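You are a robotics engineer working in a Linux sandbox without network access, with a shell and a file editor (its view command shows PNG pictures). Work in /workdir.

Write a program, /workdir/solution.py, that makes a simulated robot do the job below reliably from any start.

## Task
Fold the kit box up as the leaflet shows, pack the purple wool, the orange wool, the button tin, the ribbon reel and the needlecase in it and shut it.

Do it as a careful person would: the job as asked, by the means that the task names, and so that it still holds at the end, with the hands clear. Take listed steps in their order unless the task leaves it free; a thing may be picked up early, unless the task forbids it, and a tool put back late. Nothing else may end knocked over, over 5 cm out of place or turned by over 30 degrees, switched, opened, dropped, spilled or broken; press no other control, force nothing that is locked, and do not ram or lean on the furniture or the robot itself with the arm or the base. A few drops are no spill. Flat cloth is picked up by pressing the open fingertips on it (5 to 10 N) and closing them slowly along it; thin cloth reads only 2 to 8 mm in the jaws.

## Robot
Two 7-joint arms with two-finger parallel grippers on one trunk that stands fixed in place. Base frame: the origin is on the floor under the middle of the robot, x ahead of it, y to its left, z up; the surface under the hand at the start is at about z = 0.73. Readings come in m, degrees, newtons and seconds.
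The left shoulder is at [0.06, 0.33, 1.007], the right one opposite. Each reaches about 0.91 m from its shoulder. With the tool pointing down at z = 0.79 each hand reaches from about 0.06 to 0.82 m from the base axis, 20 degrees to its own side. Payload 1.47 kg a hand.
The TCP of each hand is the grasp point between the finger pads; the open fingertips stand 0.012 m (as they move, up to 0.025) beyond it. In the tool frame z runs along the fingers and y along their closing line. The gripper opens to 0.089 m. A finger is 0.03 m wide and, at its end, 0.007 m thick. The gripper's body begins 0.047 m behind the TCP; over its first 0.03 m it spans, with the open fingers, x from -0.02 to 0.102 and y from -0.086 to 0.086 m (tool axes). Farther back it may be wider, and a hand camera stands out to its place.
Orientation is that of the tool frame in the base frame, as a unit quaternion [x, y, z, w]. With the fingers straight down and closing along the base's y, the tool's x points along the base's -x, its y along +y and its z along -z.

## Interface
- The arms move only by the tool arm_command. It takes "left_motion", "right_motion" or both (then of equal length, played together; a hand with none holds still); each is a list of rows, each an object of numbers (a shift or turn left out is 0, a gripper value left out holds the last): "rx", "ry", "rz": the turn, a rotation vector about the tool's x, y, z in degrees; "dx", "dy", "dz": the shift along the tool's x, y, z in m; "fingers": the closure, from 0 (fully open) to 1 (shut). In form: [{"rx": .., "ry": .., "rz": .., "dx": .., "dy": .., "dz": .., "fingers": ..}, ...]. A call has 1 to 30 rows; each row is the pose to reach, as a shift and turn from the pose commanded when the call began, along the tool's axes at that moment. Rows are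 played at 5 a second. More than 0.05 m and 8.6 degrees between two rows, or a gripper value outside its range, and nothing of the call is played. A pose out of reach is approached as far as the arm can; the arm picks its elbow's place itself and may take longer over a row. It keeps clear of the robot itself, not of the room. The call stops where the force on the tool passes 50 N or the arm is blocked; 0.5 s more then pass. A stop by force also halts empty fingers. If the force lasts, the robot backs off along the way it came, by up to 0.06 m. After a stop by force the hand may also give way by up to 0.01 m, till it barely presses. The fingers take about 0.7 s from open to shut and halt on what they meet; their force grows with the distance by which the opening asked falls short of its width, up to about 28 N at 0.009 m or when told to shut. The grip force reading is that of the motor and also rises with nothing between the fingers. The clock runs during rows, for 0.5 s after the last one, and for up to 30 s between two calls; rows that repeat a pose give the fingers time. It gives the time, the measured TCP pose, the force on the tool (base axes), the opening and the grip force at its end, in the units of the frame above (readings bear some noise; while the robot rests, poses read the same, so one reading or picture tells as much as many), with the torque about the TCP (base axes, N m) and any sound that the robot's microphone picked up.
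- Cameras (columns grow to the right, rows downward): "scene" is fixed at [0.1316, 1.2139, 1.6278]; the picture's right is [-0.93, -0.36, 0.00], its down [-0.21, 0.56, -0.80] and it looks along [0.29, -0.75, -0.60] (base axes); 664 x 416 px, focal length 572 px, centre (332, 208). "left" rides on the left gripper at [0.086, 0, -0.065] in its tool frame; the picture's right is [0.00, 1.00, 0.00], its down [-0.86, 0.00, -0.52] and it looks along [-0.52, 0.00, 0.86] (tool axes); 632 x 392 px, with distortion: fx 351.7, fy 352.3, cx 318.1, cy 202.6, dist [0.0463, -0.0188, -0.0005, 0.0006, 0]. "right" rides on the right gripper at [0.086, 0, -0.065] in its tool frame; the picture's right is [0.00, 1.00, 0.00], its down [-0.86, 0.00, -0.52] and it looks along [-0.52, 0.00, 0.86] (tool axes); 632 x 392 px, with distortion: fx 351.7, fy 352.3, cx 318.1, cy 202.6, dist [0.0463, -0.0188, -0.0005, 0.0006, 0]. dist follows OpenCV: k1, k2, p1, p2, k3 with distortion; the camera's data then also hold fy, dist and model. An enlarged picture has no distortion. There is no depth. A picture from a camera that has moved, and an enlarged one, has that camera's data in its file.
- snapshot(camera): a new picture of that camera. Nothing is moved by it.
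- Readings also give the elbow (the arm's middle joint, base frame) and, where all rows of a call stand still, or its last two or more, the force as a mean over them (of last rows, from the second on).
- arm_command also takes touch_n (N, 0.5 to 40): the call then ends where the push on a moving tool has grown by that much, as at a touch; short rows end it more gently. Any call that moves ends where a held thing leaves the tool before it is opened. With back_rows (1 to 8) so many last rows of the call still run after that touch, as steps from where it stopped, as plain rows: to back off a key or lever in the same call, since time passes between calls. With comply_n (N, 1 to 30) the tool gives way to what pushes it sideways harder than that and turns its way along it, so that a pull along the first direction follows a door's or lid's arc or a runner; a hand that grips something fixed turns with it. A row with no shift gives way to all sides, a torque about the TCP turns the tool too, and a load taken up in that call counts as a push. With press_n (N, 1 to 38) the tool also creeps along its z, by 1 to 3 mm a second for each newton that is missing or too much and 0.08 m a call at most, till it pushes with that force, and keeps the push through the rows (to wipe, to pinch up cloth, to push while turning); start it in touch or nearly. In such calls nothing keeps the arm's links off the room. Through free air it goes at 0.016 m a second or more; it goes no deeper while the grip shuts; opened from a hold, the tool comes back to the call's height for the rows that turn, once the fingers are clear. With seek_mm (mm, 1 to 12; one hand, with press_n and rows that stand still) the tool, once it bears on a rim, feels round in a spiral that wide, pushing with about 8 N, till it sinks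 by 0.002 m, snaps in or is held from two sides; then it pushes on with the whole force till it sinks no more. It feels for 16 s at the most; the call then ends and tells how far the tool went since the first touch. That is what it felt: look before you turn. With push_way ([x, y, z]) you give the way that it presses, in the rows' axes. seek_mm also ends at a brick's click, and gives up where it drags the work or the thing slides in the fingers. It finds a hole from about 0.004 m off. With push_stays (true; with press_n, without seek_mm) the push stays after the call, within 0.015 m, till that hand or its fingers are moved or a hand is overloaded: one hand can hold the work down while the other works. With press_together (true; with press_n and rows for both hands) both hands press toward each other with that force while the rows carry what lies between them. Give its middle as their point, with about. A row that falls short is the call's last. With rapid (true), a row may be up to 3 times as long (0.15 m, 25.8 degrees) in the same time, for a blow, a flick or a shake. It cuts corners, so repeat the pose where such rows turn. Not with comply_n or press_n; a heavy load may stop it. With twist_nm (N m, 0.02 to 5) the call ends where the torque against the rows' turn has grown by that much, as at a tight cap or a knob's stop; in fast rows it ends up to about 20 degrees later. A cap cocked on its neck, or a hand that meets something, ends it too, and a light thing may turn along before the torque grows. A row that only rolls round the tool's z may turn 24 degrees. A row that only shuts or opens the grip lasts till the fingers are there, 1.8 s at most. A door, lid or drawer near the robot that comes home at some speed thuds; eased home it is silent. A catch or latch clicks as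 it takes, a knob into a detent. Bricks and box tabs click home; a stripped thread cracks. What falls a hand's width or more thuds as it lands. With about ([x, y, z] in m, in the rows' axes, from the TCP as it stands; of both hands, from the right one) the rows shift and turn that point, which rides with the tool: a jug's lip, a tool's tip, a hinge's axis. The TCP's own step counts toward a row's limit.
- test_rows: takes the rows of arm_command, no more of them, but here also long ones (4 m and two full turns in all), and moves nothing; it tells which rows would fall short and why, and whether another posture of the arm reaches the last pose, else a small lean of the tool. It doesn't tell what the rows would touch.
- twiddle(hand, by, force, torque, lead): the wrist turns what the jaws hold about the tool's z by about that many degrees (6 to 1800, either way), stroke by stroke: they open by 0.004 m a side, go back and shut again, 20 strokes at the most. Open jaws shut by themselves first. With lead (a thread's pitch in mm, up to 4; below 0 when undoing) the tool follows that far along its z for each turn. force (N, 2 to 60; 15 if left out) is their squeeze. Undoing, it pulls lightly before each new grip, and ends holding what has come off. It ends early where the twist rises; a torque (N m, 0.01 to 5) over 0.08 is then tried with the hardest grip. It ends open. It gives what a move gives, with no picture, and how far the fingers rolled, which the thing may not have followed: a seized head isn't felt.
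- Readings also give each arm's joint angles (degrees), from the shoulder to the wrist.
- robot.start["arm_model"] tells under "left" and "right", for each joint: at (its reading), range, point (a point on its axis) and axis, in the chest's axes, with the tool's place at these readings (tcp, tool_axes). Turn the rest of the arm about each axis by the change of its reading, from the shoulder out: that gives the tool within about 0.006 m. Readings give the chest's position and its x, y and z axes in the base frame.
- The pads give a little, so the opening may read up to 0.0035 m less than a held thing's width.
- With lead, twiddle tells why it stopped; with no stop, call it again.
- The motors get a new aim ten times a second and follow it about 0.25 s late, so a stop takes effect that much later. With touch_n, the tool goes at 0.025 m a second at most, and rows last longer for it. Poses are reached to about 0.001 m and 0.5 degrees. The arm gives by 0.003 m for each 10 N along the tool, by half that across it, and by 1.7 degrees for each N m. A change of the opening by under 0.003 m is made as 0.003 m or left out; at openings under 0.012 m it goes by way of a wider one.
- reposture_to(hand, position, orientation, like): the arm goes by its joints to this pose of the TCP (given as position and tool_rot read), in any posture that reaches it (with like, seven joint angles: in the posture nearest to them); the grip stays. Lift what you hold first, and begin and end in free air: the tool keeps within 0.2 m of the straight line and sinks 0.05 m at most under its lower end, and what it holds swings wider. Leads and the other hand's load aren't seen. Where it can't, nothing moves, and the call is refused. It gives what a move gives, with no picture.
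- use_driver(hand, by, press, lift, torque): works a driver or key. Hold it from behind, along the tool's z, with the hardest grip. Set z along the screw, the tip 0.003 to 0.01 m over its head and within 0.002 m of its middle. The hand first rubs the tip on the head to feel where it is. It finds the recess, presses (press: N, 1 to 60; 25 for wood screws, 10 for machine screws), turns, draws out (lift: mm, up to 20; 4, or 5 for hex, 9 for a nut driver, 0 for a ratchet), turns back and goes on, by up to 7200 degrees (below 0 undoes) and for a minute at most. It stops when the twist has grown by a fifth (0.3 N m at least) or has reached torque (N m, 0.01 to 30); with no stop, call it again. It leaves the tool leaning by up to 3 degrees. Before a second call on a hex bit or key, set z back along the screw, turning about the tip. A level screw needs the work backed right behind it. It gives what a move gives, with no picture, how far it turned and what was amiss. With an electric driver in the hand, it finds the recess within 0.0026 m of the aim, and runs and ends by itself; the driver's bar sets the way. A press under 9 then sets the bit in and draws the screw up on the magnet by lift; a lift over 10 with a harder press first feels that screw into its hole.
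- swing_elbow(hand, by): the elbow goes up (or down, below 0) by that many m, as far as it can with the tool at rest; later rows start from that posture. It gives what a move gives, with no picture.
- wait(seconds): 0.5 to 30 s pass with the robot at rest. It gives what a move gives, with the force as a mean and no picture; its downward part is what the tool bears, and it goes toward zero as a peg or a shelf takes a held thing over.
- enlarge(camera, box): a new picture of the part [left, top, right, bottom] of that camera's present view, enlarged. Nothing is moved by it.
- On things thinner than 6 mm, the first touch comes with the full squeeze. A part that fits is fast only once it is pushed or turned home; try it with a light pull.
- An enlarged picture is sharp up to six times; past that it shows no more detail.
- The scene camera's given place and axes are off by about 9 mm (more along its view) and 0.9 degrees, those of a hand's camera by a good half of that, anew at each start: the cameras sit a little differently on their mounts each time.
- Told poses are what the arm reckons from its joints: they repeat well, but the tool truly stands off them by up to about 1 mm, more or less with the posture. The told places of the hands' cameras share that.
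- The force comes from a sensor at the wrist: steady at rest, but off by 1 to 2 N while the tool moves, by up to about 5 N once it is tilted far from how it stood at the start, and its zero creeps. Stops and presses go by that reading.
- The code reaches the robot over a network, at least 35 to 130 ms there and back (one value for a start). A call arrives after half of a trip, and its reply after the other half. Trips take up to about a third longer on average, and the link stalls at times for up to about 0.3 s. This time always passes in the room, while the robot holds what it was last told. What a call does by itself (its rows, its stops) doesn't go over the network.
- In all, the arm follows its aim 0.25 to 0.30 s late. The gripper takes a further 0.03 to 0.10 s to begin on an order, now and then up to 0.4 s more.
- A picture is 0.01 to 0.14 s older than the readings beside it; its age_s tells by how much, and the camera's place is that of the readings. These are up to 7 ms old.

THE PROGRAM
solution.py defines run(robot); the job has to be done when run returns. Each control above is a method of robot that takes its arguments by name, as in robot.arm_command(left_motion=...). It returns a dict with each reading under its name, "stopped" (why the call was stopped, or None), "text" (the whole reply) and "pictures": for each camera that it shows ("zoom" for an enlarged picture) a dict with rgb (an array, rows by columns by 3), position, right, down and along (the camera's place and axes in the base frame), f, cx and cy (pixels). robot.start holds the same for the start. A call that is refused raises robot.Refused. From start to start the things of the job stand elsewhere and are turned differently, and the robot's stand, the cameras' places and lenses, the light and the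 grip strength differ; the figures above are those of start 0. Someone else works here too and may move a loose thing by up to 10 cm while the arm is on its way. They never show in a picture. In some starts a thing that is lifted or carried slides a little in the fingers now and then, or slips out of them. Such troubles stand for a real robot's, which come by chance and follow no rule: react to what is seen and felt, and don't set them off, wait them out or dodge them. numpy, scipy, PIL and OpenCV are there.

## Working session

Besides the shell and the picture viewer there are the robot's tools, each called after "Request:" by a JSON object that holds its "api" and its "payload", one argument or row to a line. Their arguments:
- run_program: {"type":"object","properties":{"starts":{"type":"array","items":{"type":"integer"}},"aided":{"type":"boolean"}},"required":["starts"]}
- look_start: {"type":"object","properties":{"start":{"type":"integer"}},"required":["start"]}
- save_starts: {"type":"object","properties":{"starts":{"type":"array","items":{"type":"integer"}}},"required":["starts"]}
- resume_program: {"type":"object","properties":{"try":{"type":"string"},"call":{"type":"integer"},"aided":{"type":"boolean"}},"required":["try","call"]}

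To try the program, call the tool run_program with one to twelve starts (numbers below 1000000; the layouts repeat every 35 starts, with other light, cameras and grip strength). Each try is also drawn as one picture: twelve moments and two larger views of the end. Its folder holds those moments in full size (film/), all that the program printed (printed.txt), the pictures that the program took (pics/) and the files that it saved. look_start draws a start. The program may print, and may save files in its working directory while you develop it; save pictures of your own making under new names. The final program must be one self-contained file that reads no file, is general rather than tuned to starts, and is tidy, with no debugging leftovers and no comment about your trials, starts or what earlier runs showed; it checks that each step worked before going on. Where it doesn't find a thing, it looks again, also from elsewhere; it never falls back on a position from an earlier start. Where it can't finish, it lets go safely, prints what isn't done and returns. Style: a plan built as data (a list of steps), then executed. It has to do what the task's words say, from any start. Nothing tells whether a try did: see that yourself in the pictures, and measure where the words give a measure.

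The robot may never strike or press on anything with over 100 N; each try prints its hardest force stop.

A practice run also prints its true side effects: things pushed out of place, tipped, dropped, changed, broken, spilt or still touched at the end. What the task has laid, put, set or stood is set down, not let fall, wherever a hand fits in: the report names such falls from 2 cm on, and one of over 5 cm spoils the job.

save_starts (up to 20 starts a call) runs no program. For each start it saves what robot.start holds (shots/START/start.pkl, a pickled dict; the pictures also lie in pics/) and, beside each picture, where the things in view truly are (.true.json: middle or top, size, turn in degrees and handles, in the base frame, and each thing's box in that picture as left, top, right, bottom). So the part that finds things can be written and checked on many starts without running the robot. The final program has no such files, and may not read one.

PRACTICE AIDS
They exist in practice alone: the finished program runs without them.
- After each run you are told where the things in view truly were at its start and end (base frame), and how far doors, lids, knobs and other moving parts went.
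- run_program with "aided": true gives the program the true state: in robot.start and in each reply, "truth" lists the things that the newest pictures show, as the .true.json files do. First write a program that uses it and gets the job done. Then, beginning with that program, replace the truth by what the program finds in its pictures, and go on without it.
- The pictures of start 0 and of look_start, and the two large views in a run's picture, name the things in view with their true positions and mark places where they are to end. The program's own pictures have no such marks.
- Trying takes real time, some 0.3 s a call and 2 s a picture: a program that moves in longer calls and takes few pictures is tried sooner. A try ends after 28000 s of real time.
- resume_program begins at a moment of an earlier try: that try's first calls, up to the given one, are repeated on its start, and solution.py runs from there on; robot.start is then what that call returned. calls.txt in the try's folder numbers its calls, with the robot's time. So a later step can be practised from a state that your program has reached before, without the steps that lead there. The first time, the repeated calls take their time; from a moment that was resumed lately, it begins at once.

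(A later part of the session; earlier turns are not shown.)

```bash
cd /workdir && cat src/5_fold.py
```

```text
# ---------------------------------------------------------------- folding

BACK_CREASE, FRONT_EDGE = (76.5, CARD / 2), (-79, 0)
SPRUNG = {'back': 52, 'lid': 50, 'flap': 45}


class Crease:
    """Poses in the plane square to a crease: so far out from it and so far up."""

    def __init__(self, box, name, width, camera, opening):
        self.box, self.width, self.camera, self.opening = box, width, camera, opening
        self.root, self.outward = (vec(*pair, 0) for pair in PANELS[name][1:3])

    def pad(self, out, up, opening=None, lean=0.0, side=1):
        """Puts the pad of the outer finger there, or with side -1 that of the inner one."""
        opening = opening or self.opening
        return pose(self.box, self.root + self.outward * out + UP * up, tool(self.camera, *self.outward[:2] * lean),
                    opening, self.outward * side, (0, opening / 2))

    def behind(self, angle, lean=0.0):
        """The outer pad on the back of the panel as it stands at that angle."""
        out = 0.75 * self.width
        return self.pad(out * cos(angle) + 1.5 * sin(angle), 1.5 + out * sin(angle) - 1.5 * cos(angle), lean=lean)


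def catch_edge(arms, hand, crease, sink):
    """Slides a finger over the table till its pad presses on the edge of a flat panel.  Gives how far out and up
    of their reckoned places the edge and the table were felt, or None if the finger has slipped over the edge."""
    def pad(out, up):
        return crease.pad(crease.width + out, up, lean=3)

    outward = crease.box.rot.apply(crease.outward)
    if not arms.go(hand, pad(7, -5), step=3, touch=2):
        raise Trouble('the table is not where it should be')
    table = arms.aim[hand].position[2] - pad(7, 0).position[2]
    # The arm gives upward when it pulls toward its shoulder, and downward when it pushes away from it.
    level = table - 2.0 - 0.9 * cos(bearing(outward) - bearing(pad(0, 0).position - SHOULDER[hand]))
    arms.go(hand, pad(6, table - sink), pad(-1, table - sink), pad(-1, table - sink), pad(-1.5, level), step=4)
    for _ in range(4):
        arms.press(hand, -outward, 11, 6)
        felt, force = (arms.measured(hand).position - pad(-3, level).position) @ outward, arms.force(hand)
        arms.aim[hand] = pad(felt - 5, level)
        if felt < -5:
            arms.go(hand, pad(felt, 7), pad(7, 7), step=10)
            return None
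        if force @ outward > 8 and force[2] < 4:
            break
        level += 0.25 * max(force[2] - 2, 0)
        arms.go(hand, pad(felt - 5, level))
    return felt, level


def lift_edge(job, hand, crease, way):
    """Lifts the edge of a panel by the friction of a finger's pad, along a way of (out, up, lean).  If the edge is
    not felt on the table it may stand up already, and the finger takes the same way under it."""
    job.arms.travel(hand, crease.pad(crease.width + 7, 7, lean=3))
    catches = (catch_edge(job.arms, hand, crease, sink) for sink in (0.5, 1.2, 2.0))
    felt, level = next(filter(None, catches), (0, 3))
    job.arms.go(hand, *(crease.pad(out + felt, up + level, lean=lean) for out, up, lean in way), step=10)


def arc(crease):
    """The way of a stiff panel's edge, closing in a little to keep the finger pressing on it."""
    closing = 1.5 + 1.5 * crease.outward[0]
    radii = {angle: crease.width - 5 - closing * min(angle / 20, 1) for angle in (2, 4.5, 8, 12, 16, *range(20, 66, 5))}
    return [(radius * cos(angle), radius * sin(angle), min(3 + angle, 10)) for angle, radius in radii.items()]


def bend_over(job, hand, crease, angle, lean=0.0, force=None):
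    """Bends a lifted panel over so far that it springs back to where it belongs."""
    arms = job.arms
    arms.go(hand, *(crease.behind(a, lean) for a in np.linspace(90, angle, 9)), step=7, dwell=1)
    if force:
        arms.press(hand, crease.box.rot.apply(DOWN - 0.3 * crease.outward), force, 26)
    arms.go(hand, *(crease.behind(a, lean) for a in np.linspace(angle, 80, 6)[1:]),
            crease.pad(20, 45, lean=lean), crease.pad(20, 85, lean=lean), dwell=1)
    arms.sync(hand)


def raise_side(job, side):
    crease = Crease(job.box, ('side', side), 48.5, 90, 80)
    lift_edge(job, 'left', crease, arc(crease))
    bend_over(job, 'left', crease, 160, force=31)
    job.folds.update({('side', side): 90, ('ear', side, 1): -37, ('ear', side, -1): -37})
    require(job, ('side', side), 75)


def turn_ear(job, side, end):
    """Sweeps an ear inward with the shut fingertips, well past square."""
    def tips(*places):
        return [pose(job.box, (side * u, end * (73.3 + beyond), height), tool(0, side * lean, 30 * end), 0,
                     (0, -end, 0), (0, 7)) for u, beyond, lean, height in places]

    arms, hand = job.arms, other(job.hold.hand)
    arms.travel(hand, *tips((165, 26, 8, 14)))
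    arms.go(hand, *tips((135, 38, 8, 14), (100, 42, 8, 14), (77, 34, 8, 14)), step=14)
    arms.go(hand, *tips((58, 15, 2, 14), (53, -3, -3, 14), (53, -28, -8, 14), (62, -37, -8, 14)), step=12, dwell=16)
    arms.go(hand, *tips((50, -25, -8, 14), (50, -3, -3, 14), (50, 22, 0, 14), (50, 22, 0, 85)), step=20)
    job.folds['ear', side, end] = 86
    require(job, ('ear', side, end), 20)


def raise_front(job):
    """Scoops the front wall up by its far edge and pushes it against the ears; it springs back half way."""
    crease = Crease(job.box, 'front', 102, 0, 80)
    lift_edge(job, 'right', crease, [
        (97, 1.5, 8), (97, 3, 14), (97, 4.5, 21), (96.7, 7, 29), (96.5, 10, 37), (95, 18, 45), (90, 28, 45),
        (80, 36, 45), (68, 44, 45), (55, 53, 45), (42, 63, 40), (30, 73, 30)])
    job.arms.go('right', crease.pad(16, 84, 50, 15), crease.pad(0, 90, 35, 12), step=8, dwell=4)
    job.arms.go('right', crease.pad(20, 92, 30, 12), crease.pad(60, 105, 30, 20), step=12)
    job.folds.update(front=36, top=16, inner=12)
    job.arms.rise('right', 170)
    require(job, 'front', 22)


def astride_front(job, *places):
    """Poses with a finger on either side of the front wall, each given as (v, height, opening)."""
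    return [pose(job.box, (0, v, height), tool(0), opening) for v, height, opening in places]


def roll_inner_wall(job):
    """Rolls the inner wall down with one finger while the other backs the front wall, and squeezes the two together.
    The finger first presses close to the wall's top, so that the outer of the two creases there gives first."""
    arms, crease = job.arms, Crease(job.box, 'front', 102, 0, 45)

    def tip(out, up, lean=45, opening=None):
        return crease.pad(out, up, opening, lean, -1)

    def backed(out, up, lean):
        return tip(out, up, lean, (1.5 - out) / cos(lean))

    arms.travel('right', tip(85, 56), 170)
    arms.go('right', tip(42, 58), tip(15, 66), tip(-4, 66), step=12)
    creased = job.folds['top'] > 40
    for target in [backed(-17, 58, 32)] if creased else [tip(-9, 61, 42), tip(-11, 56, 42), tip(-12.5, 51, 42)]:
        arms.go('right', target, step=2, dwell=1)
    for place in ((-17, 47, 32), (-23, 42, 24), (-25, 36, 16), (-22, 26.5, 8), (-16, 18, 3)):
        arms.go('right', backed(*place), step=4, turn=4, dwell=1)
    job.folds.update(front=52, top=55, inner=52)
    arms.go('right', *astride_front(job, (-64, 20, 30), (-63.5, 3, 31)), step=4, dwell=2)
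    for target in astride_front(job, (-65, 3, 22), (-67, 4, 0), *((v, 8, 0) for v in (-70, -73, -75.5, -78, -80.5))):
        arms.go('right', target, step=3, dwell=3)
        if arms.opening('right') < 11:
            return
    raise Trouble('the inner wall has not come up to the front wall')


def seat_tabs(job, *loosening):
    """Lets the squeezed walls go while bearing down, so that the tabs drop into their slots, and presses them home."""
    arms = job.arms
    for target in astride_front(job, *loosening, (-73, 3, 0), (-73, 3, 13)):
        arms.go('right', target, step=3, dwell=3)
    arms.go('right', *astride_front(job, (-73, 3, 30), (-73, 65, 30), (-73, 62, 0)), dwell=2)
    arms.go('right', *astride_front(job, (-73, 56, 0)), step=3)
    arms.press('right', DOWN, 24, 12)
    arms.sync('right')
    arms.go('right', *astride_front(job, (-73, 65, 0), (-73, 65, 30)), dwell=2)


def lock_front(job):
    """Tabs that rest beside their slots are loosened by lifting the squeezed walls a little and letting them go."""
    arms = job.arms
    roll_inner_wall(job)
    seat_tabs(job)
    for lift in (8, 9, 11):
        if arms.clicks >= 2 or arms.go('right', *astride_front(job, (-73, 5, 30)), step=5, touch=4):
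            break
        seat_tabs(job, (-73, 5, 0), (-73, lift, 0), (-73, lift, 13), (-73, lift, 0))
    arms.rise('right', 130)
    if arms.clicks < 2:
        raise Trouble('the tabs have not clicked home')
    job.folds.update({name: 90 for name in ('front', 'top', 'inner', ('side', 1), ('side', -1), ('ear', 1, -1),
                                            ('ear', -1, -1))})


def tipped(box, start, pivot, angle):
    """A pose turned about a line along u through the pivot (v, z), so that what lies behind the pivot rises."""
    turn, centre = Rotation.from_rotvec(box.rot.apply((angle, 0, 0)), degrees=True), box.out((0, *pivot))
    return Pose(centre + turn.apply(start.position - centre), turn * start.rot, start.opening)


def raise_back(job):
    """The right hand tilts the tray so that the left one can take the lid by its end and stand the back wall up."""
    arms, box, level, begin = job.arms, job.box, job.arms.aim['right'], job.folds.get('back', 0)
    tilts = np.linspace(max(35 - begin, 0), 0, 8)

    def on_lid(angle, tilt=0, opening=0, v=250):
        flat = pose(box, (0, v, CARD / 2), tool(0, 0, 90), opening)
        return tipped(box, tipped(box, flat, BACK_CREASE, angle), FRONT_EDGE, tilt)

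    arms.travel('left', on_lid(begin - 3, tilts[0], 70, 345), 230)
    arms.go('right', *(tipped(box, level, FRONT_EDGE, tilt) for tilt in tilts[::-1]), dwell=2)
    arms.go('left', on_lid(begin - 3, tilts[0], 70), dwell=1)
    arms.go('left', on_lid(begin - 3, tilts[0]), dwell=2)
    if not 1 < arms.opening('left') < 6:
        arms.go('left', on_lid(begin, tilts[0], 70), on_lid(begin, tilts[0], 70, 345))
        arms.go('right', *(tipped(box, level, FRONT_EDGE, tilt) for tilt in tilts), dwell=1)
        raise Trouble('the lid is not in the grip')
    arms.move(left=[on_lid(35 - tilt, tilt) for tilt in tilts],
              right=[tipped(box, level, FRONT_EDGE, tilt) for tilt in tilts], dwell=1)
    arms.go('left', *map(on_lid, range(40, 96, 5)), dwell=2)
    arms.go('left', *map(on_lid, range(90, 34, -5)), *[on_lid(35, 0, 70)] * 3, on_lid(35, 0, 70, 345), dwell=1)
    job.folds['back'] = 35
    require(job, 'back', 15)


def lay_lid_back(job):
    """Presses the sprung lid down on the table, where its wings and flap can be creased."""
    def on_lid(angle):
        return pose(job.box, (0, 76.5 + 150 * cos(angle) - CARD * sin(angle), CARD + 150 * sin(angle)),
                    tool(90, 0, 25), 0, DOWN, (15, 6))

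    job.arms.travel('left', on_lid(50), 200)
    job.arms.go('left', *map(on_lid, range(45, -1, -5)), dwell=20)
    job.arms.go('left', *map(on_lid, range(5, 41, 5)))
    job.folds['back'] = 10
    require(job, 'back', -10, 25)


def fold_wing(job, side):
    crease = Crease(job.box, ('wing', side), 41, 90, 80)
    lift_edge(job, 'left', crease, arc(crease))
    bend_over(job, 'left', crease, 184)
    job.folds['wing', side] = 90
    require(job, ('wing', side), 78)


def fold_flap(job):
    crease = Crease(job.box, 'flap', 40.3, 0, 80)
    lift_edge(job, 'left', crease, arc(crease))
    bend_over(job, 'left', Crease(job.box, 'flap', 40.3, 0, 30), 118, lean=15)
    job.folds['flap'] = 54
    require(job, 'flap', 30)


def stand_lid_up(job):
    """Takes the lid by a wing and stands it up again; it springs back half way."""
    def on_wing(angle, opening, back=0):
        rot = tool(-90, 0, 50 - angle)
        point = vec(92, 76.5 + 125 * cos(angle) - 20 * sin(angle), 1.5 + 125 * sin(angle) + 20 * cos(angle))
        return pose(job.box, point - rot.apply(UP * back), rot, opening)

    arms = job.arms
    arms.travel('left', on_wing(0, 36, 150))
    arms.go('left', on_wing(0, 36))
    arms.go('left', on_wing(0, 0), dwell=1)
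    if not 1 < arms.opening('left') < 6:
        raise Trouble('the wing is not in the grip')
    arms.go('left', *(on_wing(angle, 0) for angle in (*range(6, 91, 6), 94)), dwell=14)
    arms.go('left', *(on_wing(angle, 0) for angle in range(86, 49, -6)), dwell=1)
    arms.go('left', on_wing(50, 30), on_wing(50, 30), on_wing(50, 30, 120), dwell=1)
    job.folds['back'] = 39
    require(job, 'back', 22)


def shut(job):
    """The left hand pushes the lid over and holds it while the right one tucks its flap in behind the front wall."""
    arms = job.arms
    look_at_box(job)
    box = job.box

    def behind_lid(back, lid, out, lean, opening=0):
        angle = back + lid
        point = (0, 76.5 + 49.1 * cos(back) + out * cos(angle) + 1.5 * sin(angle),
                 1.5 + 49.1 * sin(back) + out * sin(angle) - 1.5 * cos(angle))
        touching = 7 if angle + lean < 180 else 0 if opening else -7
        return pose(box, point, tool(0, 0, lean), opening, (0, -1, 0), (0, opening / 2 + touching))

    def astride(ajar, opening=80, back=0):
        lean = ajar + np.degrees(np.arcsin((11.7 * cos(ajar) - 2 * sin(ajar)) / opening))
        point = (0, 78.5 + back, 40.4 - min(back / 3, 10))
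        return pose(box, point, tool(0, 0, lean), opening, (0, 1, 0), (0, opening / 2))

    def in_front(v, height, lean):
        return pose(box, (0, v, height), tool(-90, 0, -lean), 0, (0, 1, 0), (15, 7))

    def on_flap(ajar, flap, deeper, lean):
        angle = flap - ajar
        return in_front(76.5 - 143.1 * cos(ajar) - 26 * cos(angle) - 1.5 * sin(angle) + deeper,
                        50.6 + 143.1 * sin(ajar) - 26 * sin(angle) + 1.5 * cos(angle), lean)

    if job.folds.get('lid', 0) > 20:
        way = [astride(37, 86, back) for back in (170, 110, 80, 50, 25, 0)]
    else:
        way = [pose(box, (0, v, height), tool(0, 0, 50)) for v, height in ((320, 70), (300, 45))]
        way += [behind_lid(back, 0, 120, 50) for back in range(20, 91, 10)]
        way += [behind_lid(90, *at) for at in ((10, 100, 50), (22, 85, 48), (35, 80, 45), (48, 80, 36))]
    arms.travel('left', way[0], 230)
    pin(job, 'right', pose(box, (0, -77.5, 52), tool(-90, 0, -20), 0, (0, 1, 0), (9, 0)), 18)
    arms.go('left', *way[1:], step=20, dwell=1)
    if not way[-1].opening:
        arms.go('left', *(behind_lid(90, *at) for at in ((48, 80, 32, 30), (52, 80, 30, 60), (58, 80, 27, 86))),
                dwell=1)
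    arms.go('left', astride(30, 86), astride(30), step=6, turn=3, dwell=1)
    job.folds.update(SPRUNG)
    unpin(job, 'right')
    arms.go('right', raised(arms.aim['right'], 3), in_front(-112, 62, 20), in_front(-112, 125, 12),
            on_flap(30, 35, 0, 8))
    arms.move(left=[astride(24)], right=[on_flap(24, 45, 0, 8)], step=6, dwell=1)
    arms.go('right', *(on_flap(24, *at) for at in ((60, 0, 8), (75, 1, 6), (90, 3, 4), (105, 5, 2), (114, 7, 1))),
            step=3, dwell=1)
    arms.move(left=[astride(ajar) for ajar in (20, 16, 12)],
              right=[on_flap(ajar, 90 + ajar, 7, 1) for ajar in (20, 16, 12)], step=2, dwell=1)
    arms.go('right', in_front(-80, 60, 1), in_front(-110, 90, 10), step=8)
    arms.go('left', astride(6), astride(-1), step=4, turn=1.5, dwell=10)
    arms.go('left', astride(4), astride(10, 88), step=4, turn=2, dwell=1)
    arms.rise('left', 130)
    arms.travel('left', PARKED['left'])
    if not is_shut(job):
        job.folds.update(SPRUNG)
        raise Trouble('the lid has not stayed shut')


def is_shut(job):
    """Whether the lid lies level in a new picture and hides all that is packed."""
    job.folds.update(back=90, lid=90, flap=90)
    with suppress(Trouble):
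        shot = look_at_box(job)
        showing = sum(packed(job, name, shot) for name in THINGS)
        return showing < 2 and likeliest_fold(shot, job.box, job.folds, 'lid') >= 80
    return False


def park(job):
    for hand in HANDS:
        job.arms.travel(hand, PARKED[hand])


# ---------------------------------------------------------------- the plan

Step = namedtuple('Step', 'what hold action arguments', defaults=[()])
SIDES = (('right', 1), ('left', -1))
PLAN = [
    Step('find the flat box', None, find_blank),
    Step('measure the blank where it lies', None, calibrate, [FIRST_VIEWS]),
    Step('make room for folding', None, make_room),
    Step('lay the blank square', None, square_blank),
    Step('measure the blank at the work place', None, calibrate, [FULL_VIEWS]),
    *(Step(f'raise the {name} side', BASE_BY_RIGHT, raise_side, [side]) for name, side in SIDES),
    *(Step(f'turn in the {name} front ear', BASE_BY_LEFT, turn_ear, [side, -1]) for name, side in SIDES),
    Step('raise the front wall', BASE_BY_LEFT, raise_front),
    Step('roll the front wall over and lock it', BASE_BY_LEFT, lock_front),
    *(Step(f'turn in the {name} back ear', FRONT_WALL, turn_ear, [side, 1]) for name, side in SIDES),
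    Step('raise the back wall', FRONT_WALL, raise_back),
    Step('lay the lid back', FRONT_WALL, lay_lid_back),
    *(Step(f'fold the {name} wing', LID, fold_wing, [side]) for name, side in SIDES),
    Step('fold the flap', LID, fold_flap),
    Step('stand the lid up again', TRAY, stand_lid_up),
    *(Step(f'pack the {name}', None, pack, [name]) for name in THINGS),
    Step('see that all is packed', None, check_contents),
    Step('shut the lid', None, shut),
    Step('take the hands clear', None, park),
]
ATTEMPTS = 5


def let_go(job):
    """Sets down what is carried and brings both hands up clear of the box, the steadying one last."""
    arms = job.arms
    if job.carried:
        with suppress(Trouble):
            put_back(job)
        job.carried = None
    for hand in HANDS if job.hold and job.hold.hand == 'right' else HANDS[::-1]:
        with suppress(Trouble):
            if job.hold and hand == job.hold.hand:
                take_hold(job, None)
            arms.sync(hand)
            arms.fingers(hand, min(max(arms.aim[hand].opening, arms.opening(hand) + 10), WIDEST))
            arms.rise(hand, 200)


def carry_out(job, step):
    for _ in range(ATTEMPTS):
        try:
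            take_hold(job, step.hold)
            step.action(job, *step.arguments)
            return True
        except Trouble as trouble:
            print(f'{step.what}: {trouble}')
            let_go(job)
    return False


def run(robot):
    job = Job(robot)
    for number, step in enumerate(PLAN):
        if not carry_out(job, step):
            print('Not done:', '; '.join(step.what for step in PLAN[number:]))
            return
    print('The box is folded, packed and shut.')
```

```bash
cd /workdir && cat src/1_model.py src/2_vision.py
```

```text
"""Folds the kit box, packs the five things into it and shuts it.

Lengths are in mm and angles in degrees.  The box frame has its origin on the table under the
middle of the box's base; u runs along the front wall, v from the front wall to the lid, z up.
"""
import re
from collections import namedtuple
from contextlib import suppress

import cv2
import numpy as np
from scipy.optimize import least_squares
from scipy.spatial.transform import Rotation

TABLE = 730.0
CARD = 3.0
HANDS = ('left', 'right')
SHOULDER = {'left': np.array([60.0, 330.0, 1007.0]), 'right': np.array([60.0, -330.0, 1007.0])}
UP = np.array([0.0, 0.0, 1.0])


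class Trouble(Exception):
    """A step did not work out."""


def vec(*values):
    return np.array(values, float)


def sin(angle):
    return np.sin(np.radians(angle))


def cos(angle):
    return np.cos(np.radians(angle))


def bearing(d):
    return float(np.degrees(np.arctan2(d[1], d[0])))


def wrap(angle, span=360.0):
    return (angle + span / 2) % span - span / 2


def spin(angle):
    return Rotation.from_euler('z', angle, degrees=True)


class Frame:
    """A place and a heading on the table."""

    def __init__(self, x, y, yaw):
        self.origin, self.yaw, self.rot = vec(x, y, TABLE), float(yaw), spin(yaw)

    def out(self, local):
        return self.origin + self.rot.apply(np.array(local, float))

    def into(self, world):
        return self.rot.inv().apply(world - self.origin)

    def near(self, other, reach, turn):
        return np.linalg.norm(self.origin - other.origin) < reach and abs(wrap(self.yaw - other.yaw)) < turn


# ---------------------------------------------------------------- the box and the things

def both_sides(half):
    return half + [(-u, v) for u, v in half[::-1]]


# name: (parent, point on the crease, way out from the crease, outline on the flat blank)
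PANELS = {
    'base': (None, (0, 0), (0, 0), both_sides([(96.5, -76.5), (96.5, 76.5)])),
    'front': ('base', (0, -76.5), (0, -1), both_sides([(98, -76.5), (98, -125.7)])),
    'top': ('front', (0, -125.7), (0, -1), both_sides([(93.3, -125.7), (93.3, -132.4)])),
    'inner': ('top', (0, -132.4), (0, -1), both_sides(
        [(93.3, -132.4), (91, -179.4), (70.5, -179.4), (69.5, -182.6), (36.5, -182.6)])),
    'back': ('base', (0, 76.5), (0, 1), both_sides([(98, 76.5), (98, 125.6)])),
    'lid': ('back', (0, 125.6), (0, 1), both_sides([(92, 125.6), (92, 268.7)])),
    'flap': ('lid', (0, 268.7), (0, 1), both_sides([(86.5, 268.7), (75.5, 307.5)])),
}
SIDE = [(96.5, -73.3), (145, -73.3), (145, 73.3), (96.5, 73.3)]
WING = [(92, 130.5), (100, 132.4), (107, 137.4), (116, 147.4), (124, 159.4), (132.7, 175.4), (132.7, 244.8),
        (92, 260.8)]
EAR = {1: [(99.5, 73.3), (143.3, 73.3), (143.3, 108.7), (133, 129.2), (99.5, 129.2)],
       -1: [(99.5, -73.3), (143.3, -73.3), (143.3, -112), (133, -133.2), (99.5, -133.2)]}
for _side in (1, -1):
    PANELS['side', _side] = ('base', (96.5 * _side, 0), (_side, 0), np.multiply(SIDE, (_side, 1)))
    PANELS['wing', _side] = ('lid', (92 * _side, 222), (_side, 0), np.multiply(WING, (_side, 1)))
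    for _end in (1, -1):
        PANELS['ear', _side, _end] = (('side', _side), (120 * _side, 73.3 * _end), (0, _end),
                                      np.multiply(EAR[_end], (_side, 1)))


def layout(frame, folds):
    """For each panel the matrix that takes its points on the flat blank to the room, creases standing at folds."""
    places = {'base': np.column_stack([frame.rot.as_matrix(), frame.origin])}
    for name, (parent, crease, (a, b), _) in PANELS.items():
        if parent:
            angle, pivot = folds.get(name, 0.0), vec(*crease, CARD / 2)
            cross = np.array([[0, 0, -a], [0, 0, -b], [a, b, 0]], float)
            turn = np.eye(3) + sin(angle) * cross + (1 - cos(angle)) * cross @ cross
            places[name] = places[parent] @ np.block([[turn, (pivot - turn @ pivot)[:, None]], [vec(0, 0, 0, 1)]])
    return places


def put(place, points):
    return points @ place[:, :3].T + place[:, 3]


def face(name, height):
    corners = np.array(PANELS[name][3], float)
    return np.column_stack([corners, np.full(len(corners), height)])


def solid(name):
    return np.vstack([face(name, 0), face(name, CARD)])


# name: (length, width, height, height of what is seen from above, hue, least strength of colour, area seen)
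THINGS = {
    'purple wool': (62, 42, 18, 11, 52, 0.45, 1650),
    'orange wool': (62, 42, 18, 11, -57, 0.7, 1650),
    'button tin': (47, 47, 18, 18, None, None, None),
    'ribbon reel': (50, 50, 17, 17, 180, 0.16, 1500),
    'needlecase': (80, 22, 16, 9, 0, 0.35, 1800),
}


def footprint(name, place):
    """Points that fill a thing's outline on the table."""
    length, width = THINGS[name][:2]
    a, b = np.meshgrid(np.linspace(-1, 1, 13), np.linspace(-1, 1, 9))
    if length == width:
        a, b = a * np.sqrt(1 - b * b / 2), b * np.sqrt(1 - a * a / 2)
    return place.out(np.column_stack([a.ravel() * length / 2, b.ravel() * width / 2, 0 * a.ravel()]))


# ---------------------------------------------------------------- seeing

class Shot:
    """A hand camera's picture without distortion; mount is that camera's shift and turn off its told place."""

    def __init__(self, picture, mount):
        self.lens = np.array([[picture['f'], 0, picture['cx']],
                              [0, picture.get('fy', picture['f']), picture['cy']], [0, 0, 1]], float)
        rgb = np.asarray(picture['rgb'], np.float32)
        self.rgb = cv2.undistort(rgb, self.lens, np.array(picture.get('dist', [0] * 5), float))
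        self.position = np.array(picture['position']) * 1000
        self.axes = np.array([picture['right'], picture['down'], picture['along']], float).T
        self.mount = mount
        grey = self.rgb.mean(2)
        self.lit = cv2.erode(np.uint8(grey > 0.4 * np.median(grey)), np.ones((3, 3))).astype(np.float32)
        self.light = np.log(grey + 6)
        logs = np.log(self.rgb + 6)
        self.warmth = logs[..., 0] - logs[..., 2]
        self.cardness = self.warmth + 0.3 * self.light
        tint = logs[..., [0, 2]] - logs[..., 1:2]
        self.tint = tint - np.median(tint[self.lit > 0], 0)

    def project(self, points):
        axes = self.axes @ Rotation.from_rotvec(self.mount[3:], degrees=True).as_matrix()
        seen = (points - self.position - self.axes @ self.mount[:3]) @ axes @ self.lens.T
        return seen[..., :2] / np.maximum(seen[..., 2:], 1.0)


def sample(image, pixels):
    pixels = pixels.astype(np.float32)
    return cv2.remap(image, pixels[..., 0], pixels[..., 1], cv2.INTER_LINEAR)


def grid(middle, half, pitch, height):
    """Points of a level square; columns run along x and rows along y."""
    steps = np.arange(-half, half + pitch / 2, pitch)
    x, y = np.meshgrid(middle[0] + steps, middle[1] + steps)
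    return np.stack([x, y, np.full_like(x, TABLE + height)], -1)


def paint(shape, outlines):
    mask = np.zeros(shape, np.uint8)
    for corners in outlines:
        cv2.fillConvexPoly(mask, cv2.convexHull(np.int32(np.clip(corners, -2e4, 2e4) * 16)), 1, shift=4)
    return mask


def silhouette(shot, places):
    """For each panel: its points that lie on the box's outline in the picture, and the outline's normals there."""
    mask = paint(np.multiply(shot.lit.shape, 4),
                 [shot.project(put(places[name], solid(name))) * 4 + 1.5 for name in PANELS])
    for name in PANELS:
        points, normals = [], []
        for corners in (face(name, 0), face(name, CARD)):
            pixels = shot.project(put(places[name], corners))
            for a, b, run in zip(corners, np.roll(corners, -1, 0), np.roll(pixels, -1, 0) - pixels):
                count = int(np.linalg.norm(b - a) / 5)
                if count >= 2 and np.linalg.norm(run) > 4:
                    points += [np.linspace(a, b, count + 2)[1:-1]] * 2
                    normals += [np.tile(vec(run[1], -run[0]) * side / np.linalg.norm(run), (count, 1))
                                for side in (1, -1)]
        if points:
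            points, normals = np.vstack(points), np.vstack(normals)
            pixels = shot.project(put(places[name], points))
            covered = sample(mask, (pixels[:, None] + normals[:, None] * vec(-1, 0.6, 2, 4, 7)[:, None]) * 4 + 1.5)
            keep = (covered[:, 0] > 0) & ~covered[:, 1:].any(1)
            if keep.any():
                yield name, points[keep], pixels[keep], normals[keep]


def edges(shot, pixels, normals, reach):
    """Seeks the step from card to table along each normal; gives where it is and how high."""
    steps = np.arange(-reach - 2, reach + 2.1, 0.5)
    line = pixels[:, None] + normals[:, None] * steps[:, None]
    across = normals[:, None, ::-1] * (1, -1)
    profile = sum(sample(shot.cardness, line + k * across) for k in (-2, -1, 0, 1, 2)) / 5
    drop = cv2.filter2D(profile, -1, vec(1, 2, 2, 1.5, 0, -1.5, -2, -2, -1)[None] / 6.5)
    lit = cv2.erode(sample(shot.lit, line), np.ones((1, 9))) > 0.99
    best = np.argmax((drop * lit * (1 - 0.4 * (steps / reach) ** 2))[:, 4:-4], 1) + 4
    before, peak, after = (drop[np.arange(len(best)), best + k] for k in (-1, 0, 1))
    nudge = np.clip((after - before) / np.maximum(2 * (2 * peak - before - after), 1e-6), -1, 1)
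    return pixels + normals * (steps[best] + 0.5 * nudge)[:, None], peak * lit[np.arange(len(best)), best]


def fit(shots, frame, folds, loose=None, mounts=(), reaches=(12, 6, 3, 3)):
    """Fits the box's place to its outline in the pictures, and with it the creases in loose (name: how
    uncertain) and the given camera mounts.  Gives the place, the folds, and how much of the outline agrees
    and how much is in view."""
    loose = loose or {}
    first = 3 + len(loose)
    values = np.concatenate([frame.origin[:2], [frame.yaw], [folds.get(name, 0.0) for name in loose], *mounts])
    expected = np.concatenate([values[:first], np.zeros(6 * len(mounts))])
    spread = np.concatenate([[10, 10, 4], list(loose.values()), np.tile([4, 4, 4, 0.4, 0.4, 0.4], len(mounts))])

    def adopt(values):
        for k, mount in enumerate(mounts):
            mount[:] = values[first + 6 * k:first + 6 * k + 6]
        return Frame(*values[:3]), {**folds, **dict(zip(loose, values[3:first]))}

    def misses(values):
        places = layout(*adopt(values))
        return np.concatenate([(values - expected) / spread] + [
            ((shot.project(put(places[name], points)) - found) * normals).sum(1)
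            for shot, name, points, found, normals in matches])

    for reach in reaches:
        matches, visible = [], 0
        for shot in shots:
            parts = [(name, points, *edges(shot, pixels, normals, reach), normals)
                     for name, points, pixels, normals in silhouette(shot, layout(*adopt(values)))]
            for name, points, found, height, normals in parts:
                good = height > 0.09
                visible += np.count_nonzero(height)
                matches.append((shot, name, points[good], found[good], normals[good]))
        values = least_squares(misses, values, loss='cauchy', f_scale=reach / 5, max_nfev=15).x
    return *adopt(values), 5 * int((np.abs(misses(values)[len(values):]) < 1.2).sum()), 5 * visible


def likeliest_fold(shot, frame, folds, name, angles=range(-45, 130, 3)):
    """The angle of one crease at which the box's outline meets most edges in the picture."""
    def score(angle):
        parts = silhouette(shot, layout(frame, {**folds, name: angle}))
        heights = [edges(shot, pixels, normals, 3)[1] for _, _, pixels, normals in parts]
        return sum(np.where(h == 0, 0, np.clip(h - 0.1, -0.1, 0.1)).sum() for h in heights)
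    return float(max(angles, key=score))


def search(shot, frame, folds, reach, turns):
    """The place within reach of frame, turned by one of turns, where the box's outline fits best."""
    pitch, half, ways = 4, 400, ((1, 0), (0, 1))
    pixels = shot.project(grid(frame.origin, half + reach, pitch, 0))
    seen = cv2.erode(np.uint8(sample(shot.lit, pixels) > 0.99), np.ones((3, 3)))
    warmth = sample(cv2.blur(shot.warmth, (3, 3)), pixels)
    slopes = [np.clip(cv2.Sobel(warmth, cv2.CV_32F, *way) / 4, -0.12, 0.12) * seen for way in ways]
    eye = shot.position - frame.origin
    best = (-np.inf, frame)
    for turn in turns:
        places = layout(Frame(*frame.origin[:2], frame.yaw + turn), folds)
        solids = [put(places[name], solid(name)) - frame.origin for name in PANELS]
        cast = [eye + (points - eye) * eye[2] / np.maximum(eye[2] - points[:, 2:], 20) for points in solids]
        mask = paint((2 * half // pitch + 1,) * 2, [(points[:, :2] + half) / pitch for points in cast])
        mask = cv2.GaussianBlur(mask.astype(np.float32), (0, 0), 1.0)
        score = sum(cv2.matchTemplate(slope, cv2.Sobel(mask, cv2.CV_32F, *way), cv2.TM_CCORR)
                    for slope, way in zip(slopes, ways))
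        _, top, _, at = cv2.minMaxLoc(score)
        if top > best[0]:
            best = (top, Frame(*(frame.origin[:2] + vec(*at) * pitch - reach), frame.yaw + turn))
    return best[1]


def find_label(shot, points, pitch):
    """The tin's label: a pale disc with print on it, paler than the rim round it."""
    pixels = shot.project(points)
    light = cv2.GaussianBlur(sample(shot.light, pixels), (0, 0), 0.7 / pitch)
    seen = sample(shot.lit, pixels)

    def ring(image, radius):
        return np.array([cv2.warpAffine(image, np.array([[1, 0, -radius * cos(a) / pitch],
                                                         [0, 1, -radius * sin(a) / pitch]]), image.shape[::-1])
                         for a in range(0, 360, 20)])

    def over_label(image):
        return cv2.blur(image, (int(26 / pitch) | 1,) * 2)

    step = ring(light, 18) - np.minimum(ring(light, 22), ring(light, 25))
    score = np.percentile(step, 20, axis=0) + 0.2 * step.mean(0)
    printed = np.sqrt(np.maximum(over_label(light * light) - over_label(light) ** 2, 0))
    colour = np.linalg.norm(over_label(sample(shot.tint, pixels)), axis=2)
    score *= (ring(seen, 26).min(0) > 0.99) & (colour < 0.3) & (printed > 0.03)
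    _, top, _, (column, row) = cv2.minMaxLoc(score)
    if top < 0.25:
        return None
    peak = (score > 0.75 * top) & (np.linalg.norm(points - points[row, column], axis=2) < 6)
    return Frame(*points[peak].mean(0)[:2], 0)


def find_thing(shot, name, middle, half, floor=0.0):
    """Where a thing lies, if the picture shows it whole within half of middle; the heading is its long way."""
    length, width, _, level, hue, strength, area = THINGS[name]
    pitch = 1.0 if half < 200 else 1.5
    points = grid(middle, half, pitch, floor + level)
    if hue is None:
        return find_label(shot, points, pitch)
    pixels = shot.project(points)
    tint = sample(cv2.blur(shot.tint, (3, 3)), pixels)
    hues = np.degrees(np.arctan2(tint[..., 1], tint[..., 0]))
    mask = np.uint8((np.abs(wrap(hues - hue)) < (40 if hue == 180 else 22)) & (np.linalg.norm(tint, axis=2) > strength))
    mask = cv2.morphologyEx(mask, cv2.MORPH_CLOSE, np.ones((3, 3)))
    blobs = cv2.findContours(mask, cv2.RETR_EXTERNAL, cv2.CHAIN_APPROX_NONE)[0]
    mask = cv2.morphologyEx(cv2.drawContours(mask, blobs, -1, 1, -1), cv2.MORPH_OPEN, np.ones((5, 5)))
    blobs = [cv2.convexHull(blob) for blob in cv2.findContours(mask, cv2.RETR_EXTERNAL, cv2.CHAIN_APPROX_NONE)[0]]
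    blobs = [blob for blob in blobs if 0.6 < cv2.contourArea(blob) * pitch ** 2 / area < 1.8]
    if not blobs:
        return None
    blob = max(blobs, key=cv2.contourArea)
    rim = pixels[blob[:, 0, 1], blob[:, 0, 0]]
    if rim.min() < 3 or (rim > np.subtract(shot.lit.shape[::-1], 4)).any() or blob.min() < 1 \
            or blob.max() > len(mask) - 2:
        return None
    (column, row), (along, across), heading = cv2.minAreaRect(blob)
    if 'wool' in name:
        inside = cv2.erode(paint(mask.shape, [blob[:, 0]]), np.ones((7, 7))) > 0
        light = sample(shot.light, pixels)
        dx, dy = (cv2.Sobel(light, cv2.CV_32F, *way)[inside] for way in ((1, 0), (0, 1)))
        along, across = (np.abs(dx * cos(a) + dy * sin(a)).mean() for a in (heading, heading + 90))
    x, y = points[0, 0, :2] + vec(column, row) * pitch
    return Frame(x, y, 0 if length == width else heading if along > across else heading + 90)


def bare_table(shot, spots, radius):
    """For each spot, whether the picture shows nothing but table within radius of it."""
    disc = np.array([(r * cos(a), r * sin(a), 0) for r in (radius, radius / 2) for a in range(0, 360, 20)])
    pixels = shot.project(spots[:, None] + disc)
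    plain = np.linalg.norm(sample(cv2.blur(shot.tint, (7, 7)), pixels), axis=2) < 0.17
    return (plain & (sample(shot.lit, pixels) > 0.99)).all(1)
```

```bash
cd /workdir && cat src/3_arms.py; cat vt3.py; cat t1.py; cat off.py; cat build.py; cat fin.py
```

```text
# ---------------------------------------------------------------- moving

Pose = namedtuple('Pose', 'position rot opening')
ROOM = Frame(0, 0, 0)
DOWN = -UP
WIDEST = 88.5
EASY_STRETCH = 630


def tool(camera, lean_u=0.0, lean_v=0.0):
    """The tool pointing down, with its camera on the side of that bearing and its top leaning toward +u and +v."""
    return Rotation.from_rotvec([-lean_v, lean_u, 0], degrees=True) * spin(camera) * Rotation.from_quat([1, 0, 0, 0])


def reaching(camera, lean):
    """The tool pointing down and out along the camera's bearing."""
    return tool(camera, -lean * cos(camera), -lean * sin(camera))


def pose(frame, point, rot, opening=0.0, way=UP, out=(0, 0)):
    """Brings the fingertips to a point: their middle, or the place that lies by out (tool x, y) toward way."""
    offset = np.sign(np.round(rot.inv().apply(vec(*way))[:2], 3)) * out
    beyond = np.sqrt(55 ** 2 - (opening / 2 - 9) ** 2) - 30
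    return Pose(frame.out(point - rot.apply([*offset, beyond])), frame.rot * rot, opening)


def view(frame, spot, rot, distance, opening=WIDEST):
    """Puts the hand's camera that far from a spot, with the spot a little above the middle of its picture."""
    eye = distance * vec(-sin(25), 0, cos(25)) + (86, 0, -65)
    return Pose(frame.out(vec(*spot, 0) - rot.apply(eye)), frame.rot * rot, opening)


def raised(start, height):
    return start._replace(position=start.position + UP * height)


def turn_between(first, second):
    return np.degrees((first.inv() * second).magnitude())


def stretch(hand, target):
    """How far the arm has to reach out to its wrist."""
    along = target.rot.apply(UP)
    wrist = target.position - 247 * along - SHOULDER[hand]
    return np.hypot(np.linalg.norm(np.cross(wrist, along)) - 76, wrist @ along)


def aloft(hand, start, height):
    """The pose raised to at least that height over the table, and drawn in if the arm would be stretched there."""
    target = raised(start, max(0.0, TABLE + height - start.position[2]))
    inward = (SHOULDER[hand] - target.position) * (1, 1, 0)
    inward *= 1.2 * max(0.0, stretch(hand, target) - EASY_STRETCH) / np.linalg.norm(inward)
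    return target._replace(position=target.position + inward)


class Arms:
    """Moves the hands through poses given in the room, and keeps the newest readings."""

    def __init__(self, robot):
        self.robot, self.reply, self.aim, self.clicks = robot, robot.start, {}, 0
        self.mounts = {hand: np.zeros(6) for hand in HANDS}
        for hand in HANDS:
            self.aim[hand] = self.measured(hand)._replace(opening=min(self.opening(hand), WIDEST))

    def call(self, control, **arguments):
        try:
            return getattr(self.robot, control)(**arguments)
        except self.robot.Refused as refusal:
            raise Trouble(f'the robot refused: {refusal}') from refusal

    def measured(self, hand):
        return Pose(vec(*self.reply[hand + '_position']) * 1000, Rotation.from_quat(self.reply[hand + '_tool_rot']),
                    self.opening(hand))

    def opening(self, hand):
        return self.reply[hand + '_opening'] * 1000

    def force(self, hand):
        return vec(*self.reply.get(hand + '_mean force', self.reply[hand + '_contact_force']))

    def sync(self, hand):
        """Takes the measured pose for the commanded one, as it is in free air and after a stop."""
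        self.aim[hand] = self.measured(hand)._replace(opening=self.aim[hand].opening)

    def look(self, hand):
        return Shot(self.call('snapshot', camera=hand)['pictures'][hand], self.mounts[hand])

    def row(self, hand, target):
        start = self.aim[hand]
        shift = start.rot.inv().apply(target.position - start.position) / 1000
        turn = (start.rot.inv() * target.rot).as_rotvec(degrees=True)
        closure = max(0.0, 1 - (target.opening + 0.4) / 88.9) if target.opening > 0 else 1.0
        return dict(zip(('dx', 'dy', 'dz', 'rx', 'ry', 'rz', 'fingers'), map(float, (*shift, *turn, closure))))

    def play(self, paths, **options):
        """Plays one pose a row.  Gives whether the move ended at a touch."""
        done, total = 0, min(map(len, paths.values()))
        while done < total:
            self.reply = self.call('arm_command', **options, **{
                hand + '_motion': [self.row(hand, target) for target in path[done:done + 30]]
                for hand, path in paths.items()})
            stopped = self.reply['stopped']
            self.clicks += ''.join(re.findall('heard.*', self.reply['text'])).count('click')
            played = re.search(r'row (\d+)', stopped or '')
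            done = min(done + (int(played.group(1)) if played else 30), total)
            for hand, path in paths.items():
                self.aim[hand] = path[done - 1]
                if stopped or 'out of reach' in self.reply['text']:
                    self.sync(hand)
            if 'out of reach' in self.reply['text']:
                raise Trouble('a pose is out of reach')
            if stopped and 'left the tool' in stopped:
                self.move(**{hand: [path[done - 1]] for hand, path in paths.items()})
            elif stopped and 'touch_n' in options:
                return True
            elif stopped:
                raise Trouble(stopped)
        return False

    def move(self, step=30.0, turn=8.0, dwell=0, touch=None, **routes):
        """Takes the named hands through their lists of poses together, in rows of at most step and turn."""
        paths = {hand: [self.aim[hand]] for hand in routes}
        for targets in zip(*routes.values()):
            legs = [(paths[hand], paths[hand][-1], target) for hand, target in zip(routes, targets)]
            count = max(int(np.ceil(need - 1e-6)) for _, a, b in legs for need in (
                1, np.linalg.norm(b.position - a.position) / step, turn_between(a.rot, b.rot) / turn,
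                abs(b.opening - a.opening) / 30))
            for path, a, b in legs:
                path += [Pose(a.position + (b.position - a.position) * share,
                              a.rot * Rotation.from_rotvec((a.rot.inv() * b.rot).as_rotvec() * share),
                              a.opening + (b.opening - a.opening) * share)
                         for share in np.linspace(0, 1, count + 1)[1:]]
        return self.play({hand: path[1:] + path[-1:] * dwell for hand, path in paths.items()},
                         **({'touch_n': touch} if touch else {}))

    def go(self, hand, *route, **manner):
        return self.move(**manner, **{hand: route})

    def fingers(self, hand, opening, dwell=2):
        self.go(hand, self.aim[hand]._replace(opening=opening), dwell=dwell)

    def press(self, hand, way, force, rows, **options):
        """Creeps along a way in the room till the hand pushes with that force.  The aim does not follow the creep."""
        push_way = self.aim[hand].rot.inv().apply(way / np.linalg.norm(way))
        self.play({hand: [self.aim[hand]] * rows}, press_n=force, push_way=push_way.tolist(), **options)

    def rise(self, hand, height):
        """Goes up till the TCP is at least that far over the table."""
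        if self.aim[hand].position[2] < TABLE + height - 1:
            self.go(hand, aloft(hand, self.aim[hand], height), step=45, dwell=1)
            self.sync(hand)

    def swing(self, hand, target, height):
        """Goes high over a pose by the joints, ending with the elbow up.  Where no way is found, it only rises."""
        heading = bearing(target.position - SHOULDER[hand]) * (1 if hand == 'right' else -1)
        self.rise(hand, height)
        for end in (aloft(hand, target, height), aloft(hand, target, height + 80)):
            with suppress(Trouble):
                self.reply = self.call('reposture_to', hand=hand, position=(end.position / 1000).tolist(),
                                       orientation=end.rot.as_quat().tolist(), like=[heading, 20, 0, 85, 0, 60, 0])
                break
        self.sync(hand)

    def travel(self, hand, target, height=130.0):
        """Goes to a pose by way of free air, at least that far over the table."""
        if turn_between(self.aim[hand].rot, target.rot) > 50:
            self.swing(hand, target, max(height, 230.0))
        self.rise(hand, height)
        self.go(hand, raised(target, max(0.0, TABLE + height - target.position[2])), target, step=45)
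"""find_thing on all saved shots of the given runs against the truth"""
import sys,pickle,glob,json,numpy as np
from PIL import Image
from multiprocessing import Pool
exec(''.join(open(f).read() for f in sorted(glob.glob('/workdir/src/[1-5]*.py'))))
def load(p,s):
    j=json.load(open(p[:-4]+'.json')); j=j.get('camera',j) if isinstance(j.get('camera'),dict) else j; j['rgb']=np.array(Image.open(p).convert('RGB')); return Shot(j,s['mount'])
def one(d):
    out=[]; S=pickle.load(open(d+'/shots.pkl','rb')); P=sorted(p for p in glob.glob(d+'/pics/*.png') if '/000_' not in p and p[:-4].endswith(('left','right')))
    if len(S)!=len(P): return []
    for s,p in zip(S,P):
        if s['who'][1] not in('survey','approach') and not(s['who'][1]=='look_at_box' and 'pack' in s['step']): continue
        shot=load(p,s)
        for n in NAMES:
            t=s['truth'].get(n)
            if not t: continue
            c=np.array(t['centre'])*1000; px=shot.project(c); inview=(px>40).all() and (px<(590,300)).all()
            F=find_thing(shot,n,(620,-30),400) if s['who'][1]=='survey' else find_thing(shot,n,c+(20,10,0),150)
            out.append((n,s['who'][1],inview,F and np.linalg.norm(F.origin[:2]-c[:2]),p))
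    return out
NAMES=[n for n in THINGS if len(sys.argv)<3 or sys.argv[2] in n]
if __name__=='__main__':
    R=sum(Pool(8).map(one,[d for r in sys.argv[1].split(',') for d in glob.glob(f'runs/{r}*')]),[])
    for n in NAMES:
        for w in('survey','approach','look_at_box'):
            X=[r for r in R if r[0]==n and r[1]==w]; e=[r[3] for r in X if r[3] is not None]
            print(n,w,'in view',sum(r[2] for r in X),'missed',sum(r[2] and r[3] is None for r in X),'err50/95/max %.1f %.1f %.1f'%tuple(np.percentile(e,[50,95,100])),[r[4][5:] for r in X if r[3] and r[3]>15][:3])
exec(open('/workdir/off.py').read())
d='runs/089_start6879'; ps,mounts,box=prep(d)
for n in (408,411,426,429,432,467,470,487,491,535,562,589,607):
    s=load(f'{d}/pics/{n}_right.png',mounts['right']); B=believed(s)
    if abs(s.position[2]-1050)>40 or abs(B.yaw)>20: continue
    o=f'{n} aimed {B.origin[:2].round(0)} {B.yaw:.1f}'
    for g in (B,search(s,B,OPEN,140,range(-45,46,3)),Frame(473,168,-3)):
        b,f,a,v=fit([s],g,OPEN,dict.fromkeys(OPEN,4.0)); o+=f' | {g.origin[0]:.0f}->{b.origin[:2].round(0)} {b.yaw:.1f} {a}/{v}'
    print(o)
import sys,glob,json
import numpy as np
from PIL import Image
exec(''.join(open(f).read() for f in sorted(glob.glob('/workdir/src/[1-9]*.py'))))
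def load(p,m):
    j=json.load(open(p[:-4]+'.json')); j['rgb']=np.array(Image.open(p).convert('RGB')); return Shot(j,m)
def prep(d):
    ps=sorted(glob.glob(d+'/pics/*t.png'),key=lambda p:int(p.split('/')[-1].split('_')[0]))
    hs=''.join(p.split('_')[-1][0] for p in ps); k=hs.index('lrrrllll',4)+1
    mounts={h:np.zeros(6) for h in HANDS}
    shots=[load(p,mounts[p.split('_')[-1][:-4]]) for p in ps[k:k+7]]
    box=search(shots[0],WORK,{},40,range(-9,10,3))
    box,_,ag,vis=fit(shots,box,{},mounts=[mounts['right'],mounts['left']])
    return ps,mounts,box
def believed(shot):
    """the box frame that a FROM_THE_FRONT view was aimed at"""
    yaw=bearing(shot.axes[:,0])-180
    P=view(Frame(0,0,yaw),(0,10),tool(-90),330); cam=P.position+P.rot.apply((86,0,-65))
    return Frame(*(shot.position-cam)[:2],wrap(yaw))
OPEN={n:90 for n in PANELS if n!='base'}; OPEN.update({'back':39,'lid':0,'flap':54,('ear',1,1):86,('ear',-1,1):86})
"""build.py final | build.py [truebox] [truefolds] [until=..] [from=RUN:step]"""
import sys,glob,pickle,base64,py_compile
src=''.join(open(f).read() for f in sorted(glob.glob('/workdir/src/[1-9]*.py')))
A=sys.argv[1:]; kv=dict(a.split('=',1) for a in A if '=' in a)
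if 'final' not in A:
    state=None
    if 'from' in kv:
        run,what,*alias=kv['from'].split(':'); d=glob.glob(f'/workdir/runs/{run}*'); assert len(d)==1,d
        s=[s for s in pickle.load(open(d[0]+'/states.pkl','rb')) if what in s['what']][0]
        if alias: s['what']=alias[0]
        state=base64.b64encode(pickle.dumps(s)).decode(); print('resume',d[0].split('/')[-1],'call',s['n'],s['what'])
    src+=open('/workdir/dev.py').read().replace('__file__','_logged.__code__.co_filename')+f"TRUE_BOX={'truebox' in A}; TRUE_FOLDS={'truefolds' in A}; UNTIL={kv.get('until')!r}\nSTATE={state!r}\n"
if 'exp' in kv: src+=open('/workdir/'+kv['exp']).read()
open('/workdir/solution.py','w').write(src); py_compile.compile('/workdir/solution.py',doraise=True)
import sys,glob
from PIL import Image, ImageDraw
ds=sorted(glob.glob(f'/workdir/runs/{sys.argv[1]}*'))
W,H=400,248
cols=4; n=len(ds)*2
M=Image.new('RGB',(W*cols,H*((n+cols-1)//cols)))
k=0
for d in ds:
    ps=sorted(glob.glob(d+'/pics/*.png'),key=lambda p:int(p.split('/')[-1].split('_')[0]))
    for p in ps[-2:]:
        im=Image.open(p).convert('RGB').crop((76,30,556,328)).resize((W,H))
        ImageDraw.Draw(im).text((4,4),d.split('_')[-1]+' '+p.split('/')[-1],fill=(255,255,0))
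        M.paste(im,(W*(k%cols),H*(k//cols))); k+=1
M.save('/workdir/pics/fin.png')
```

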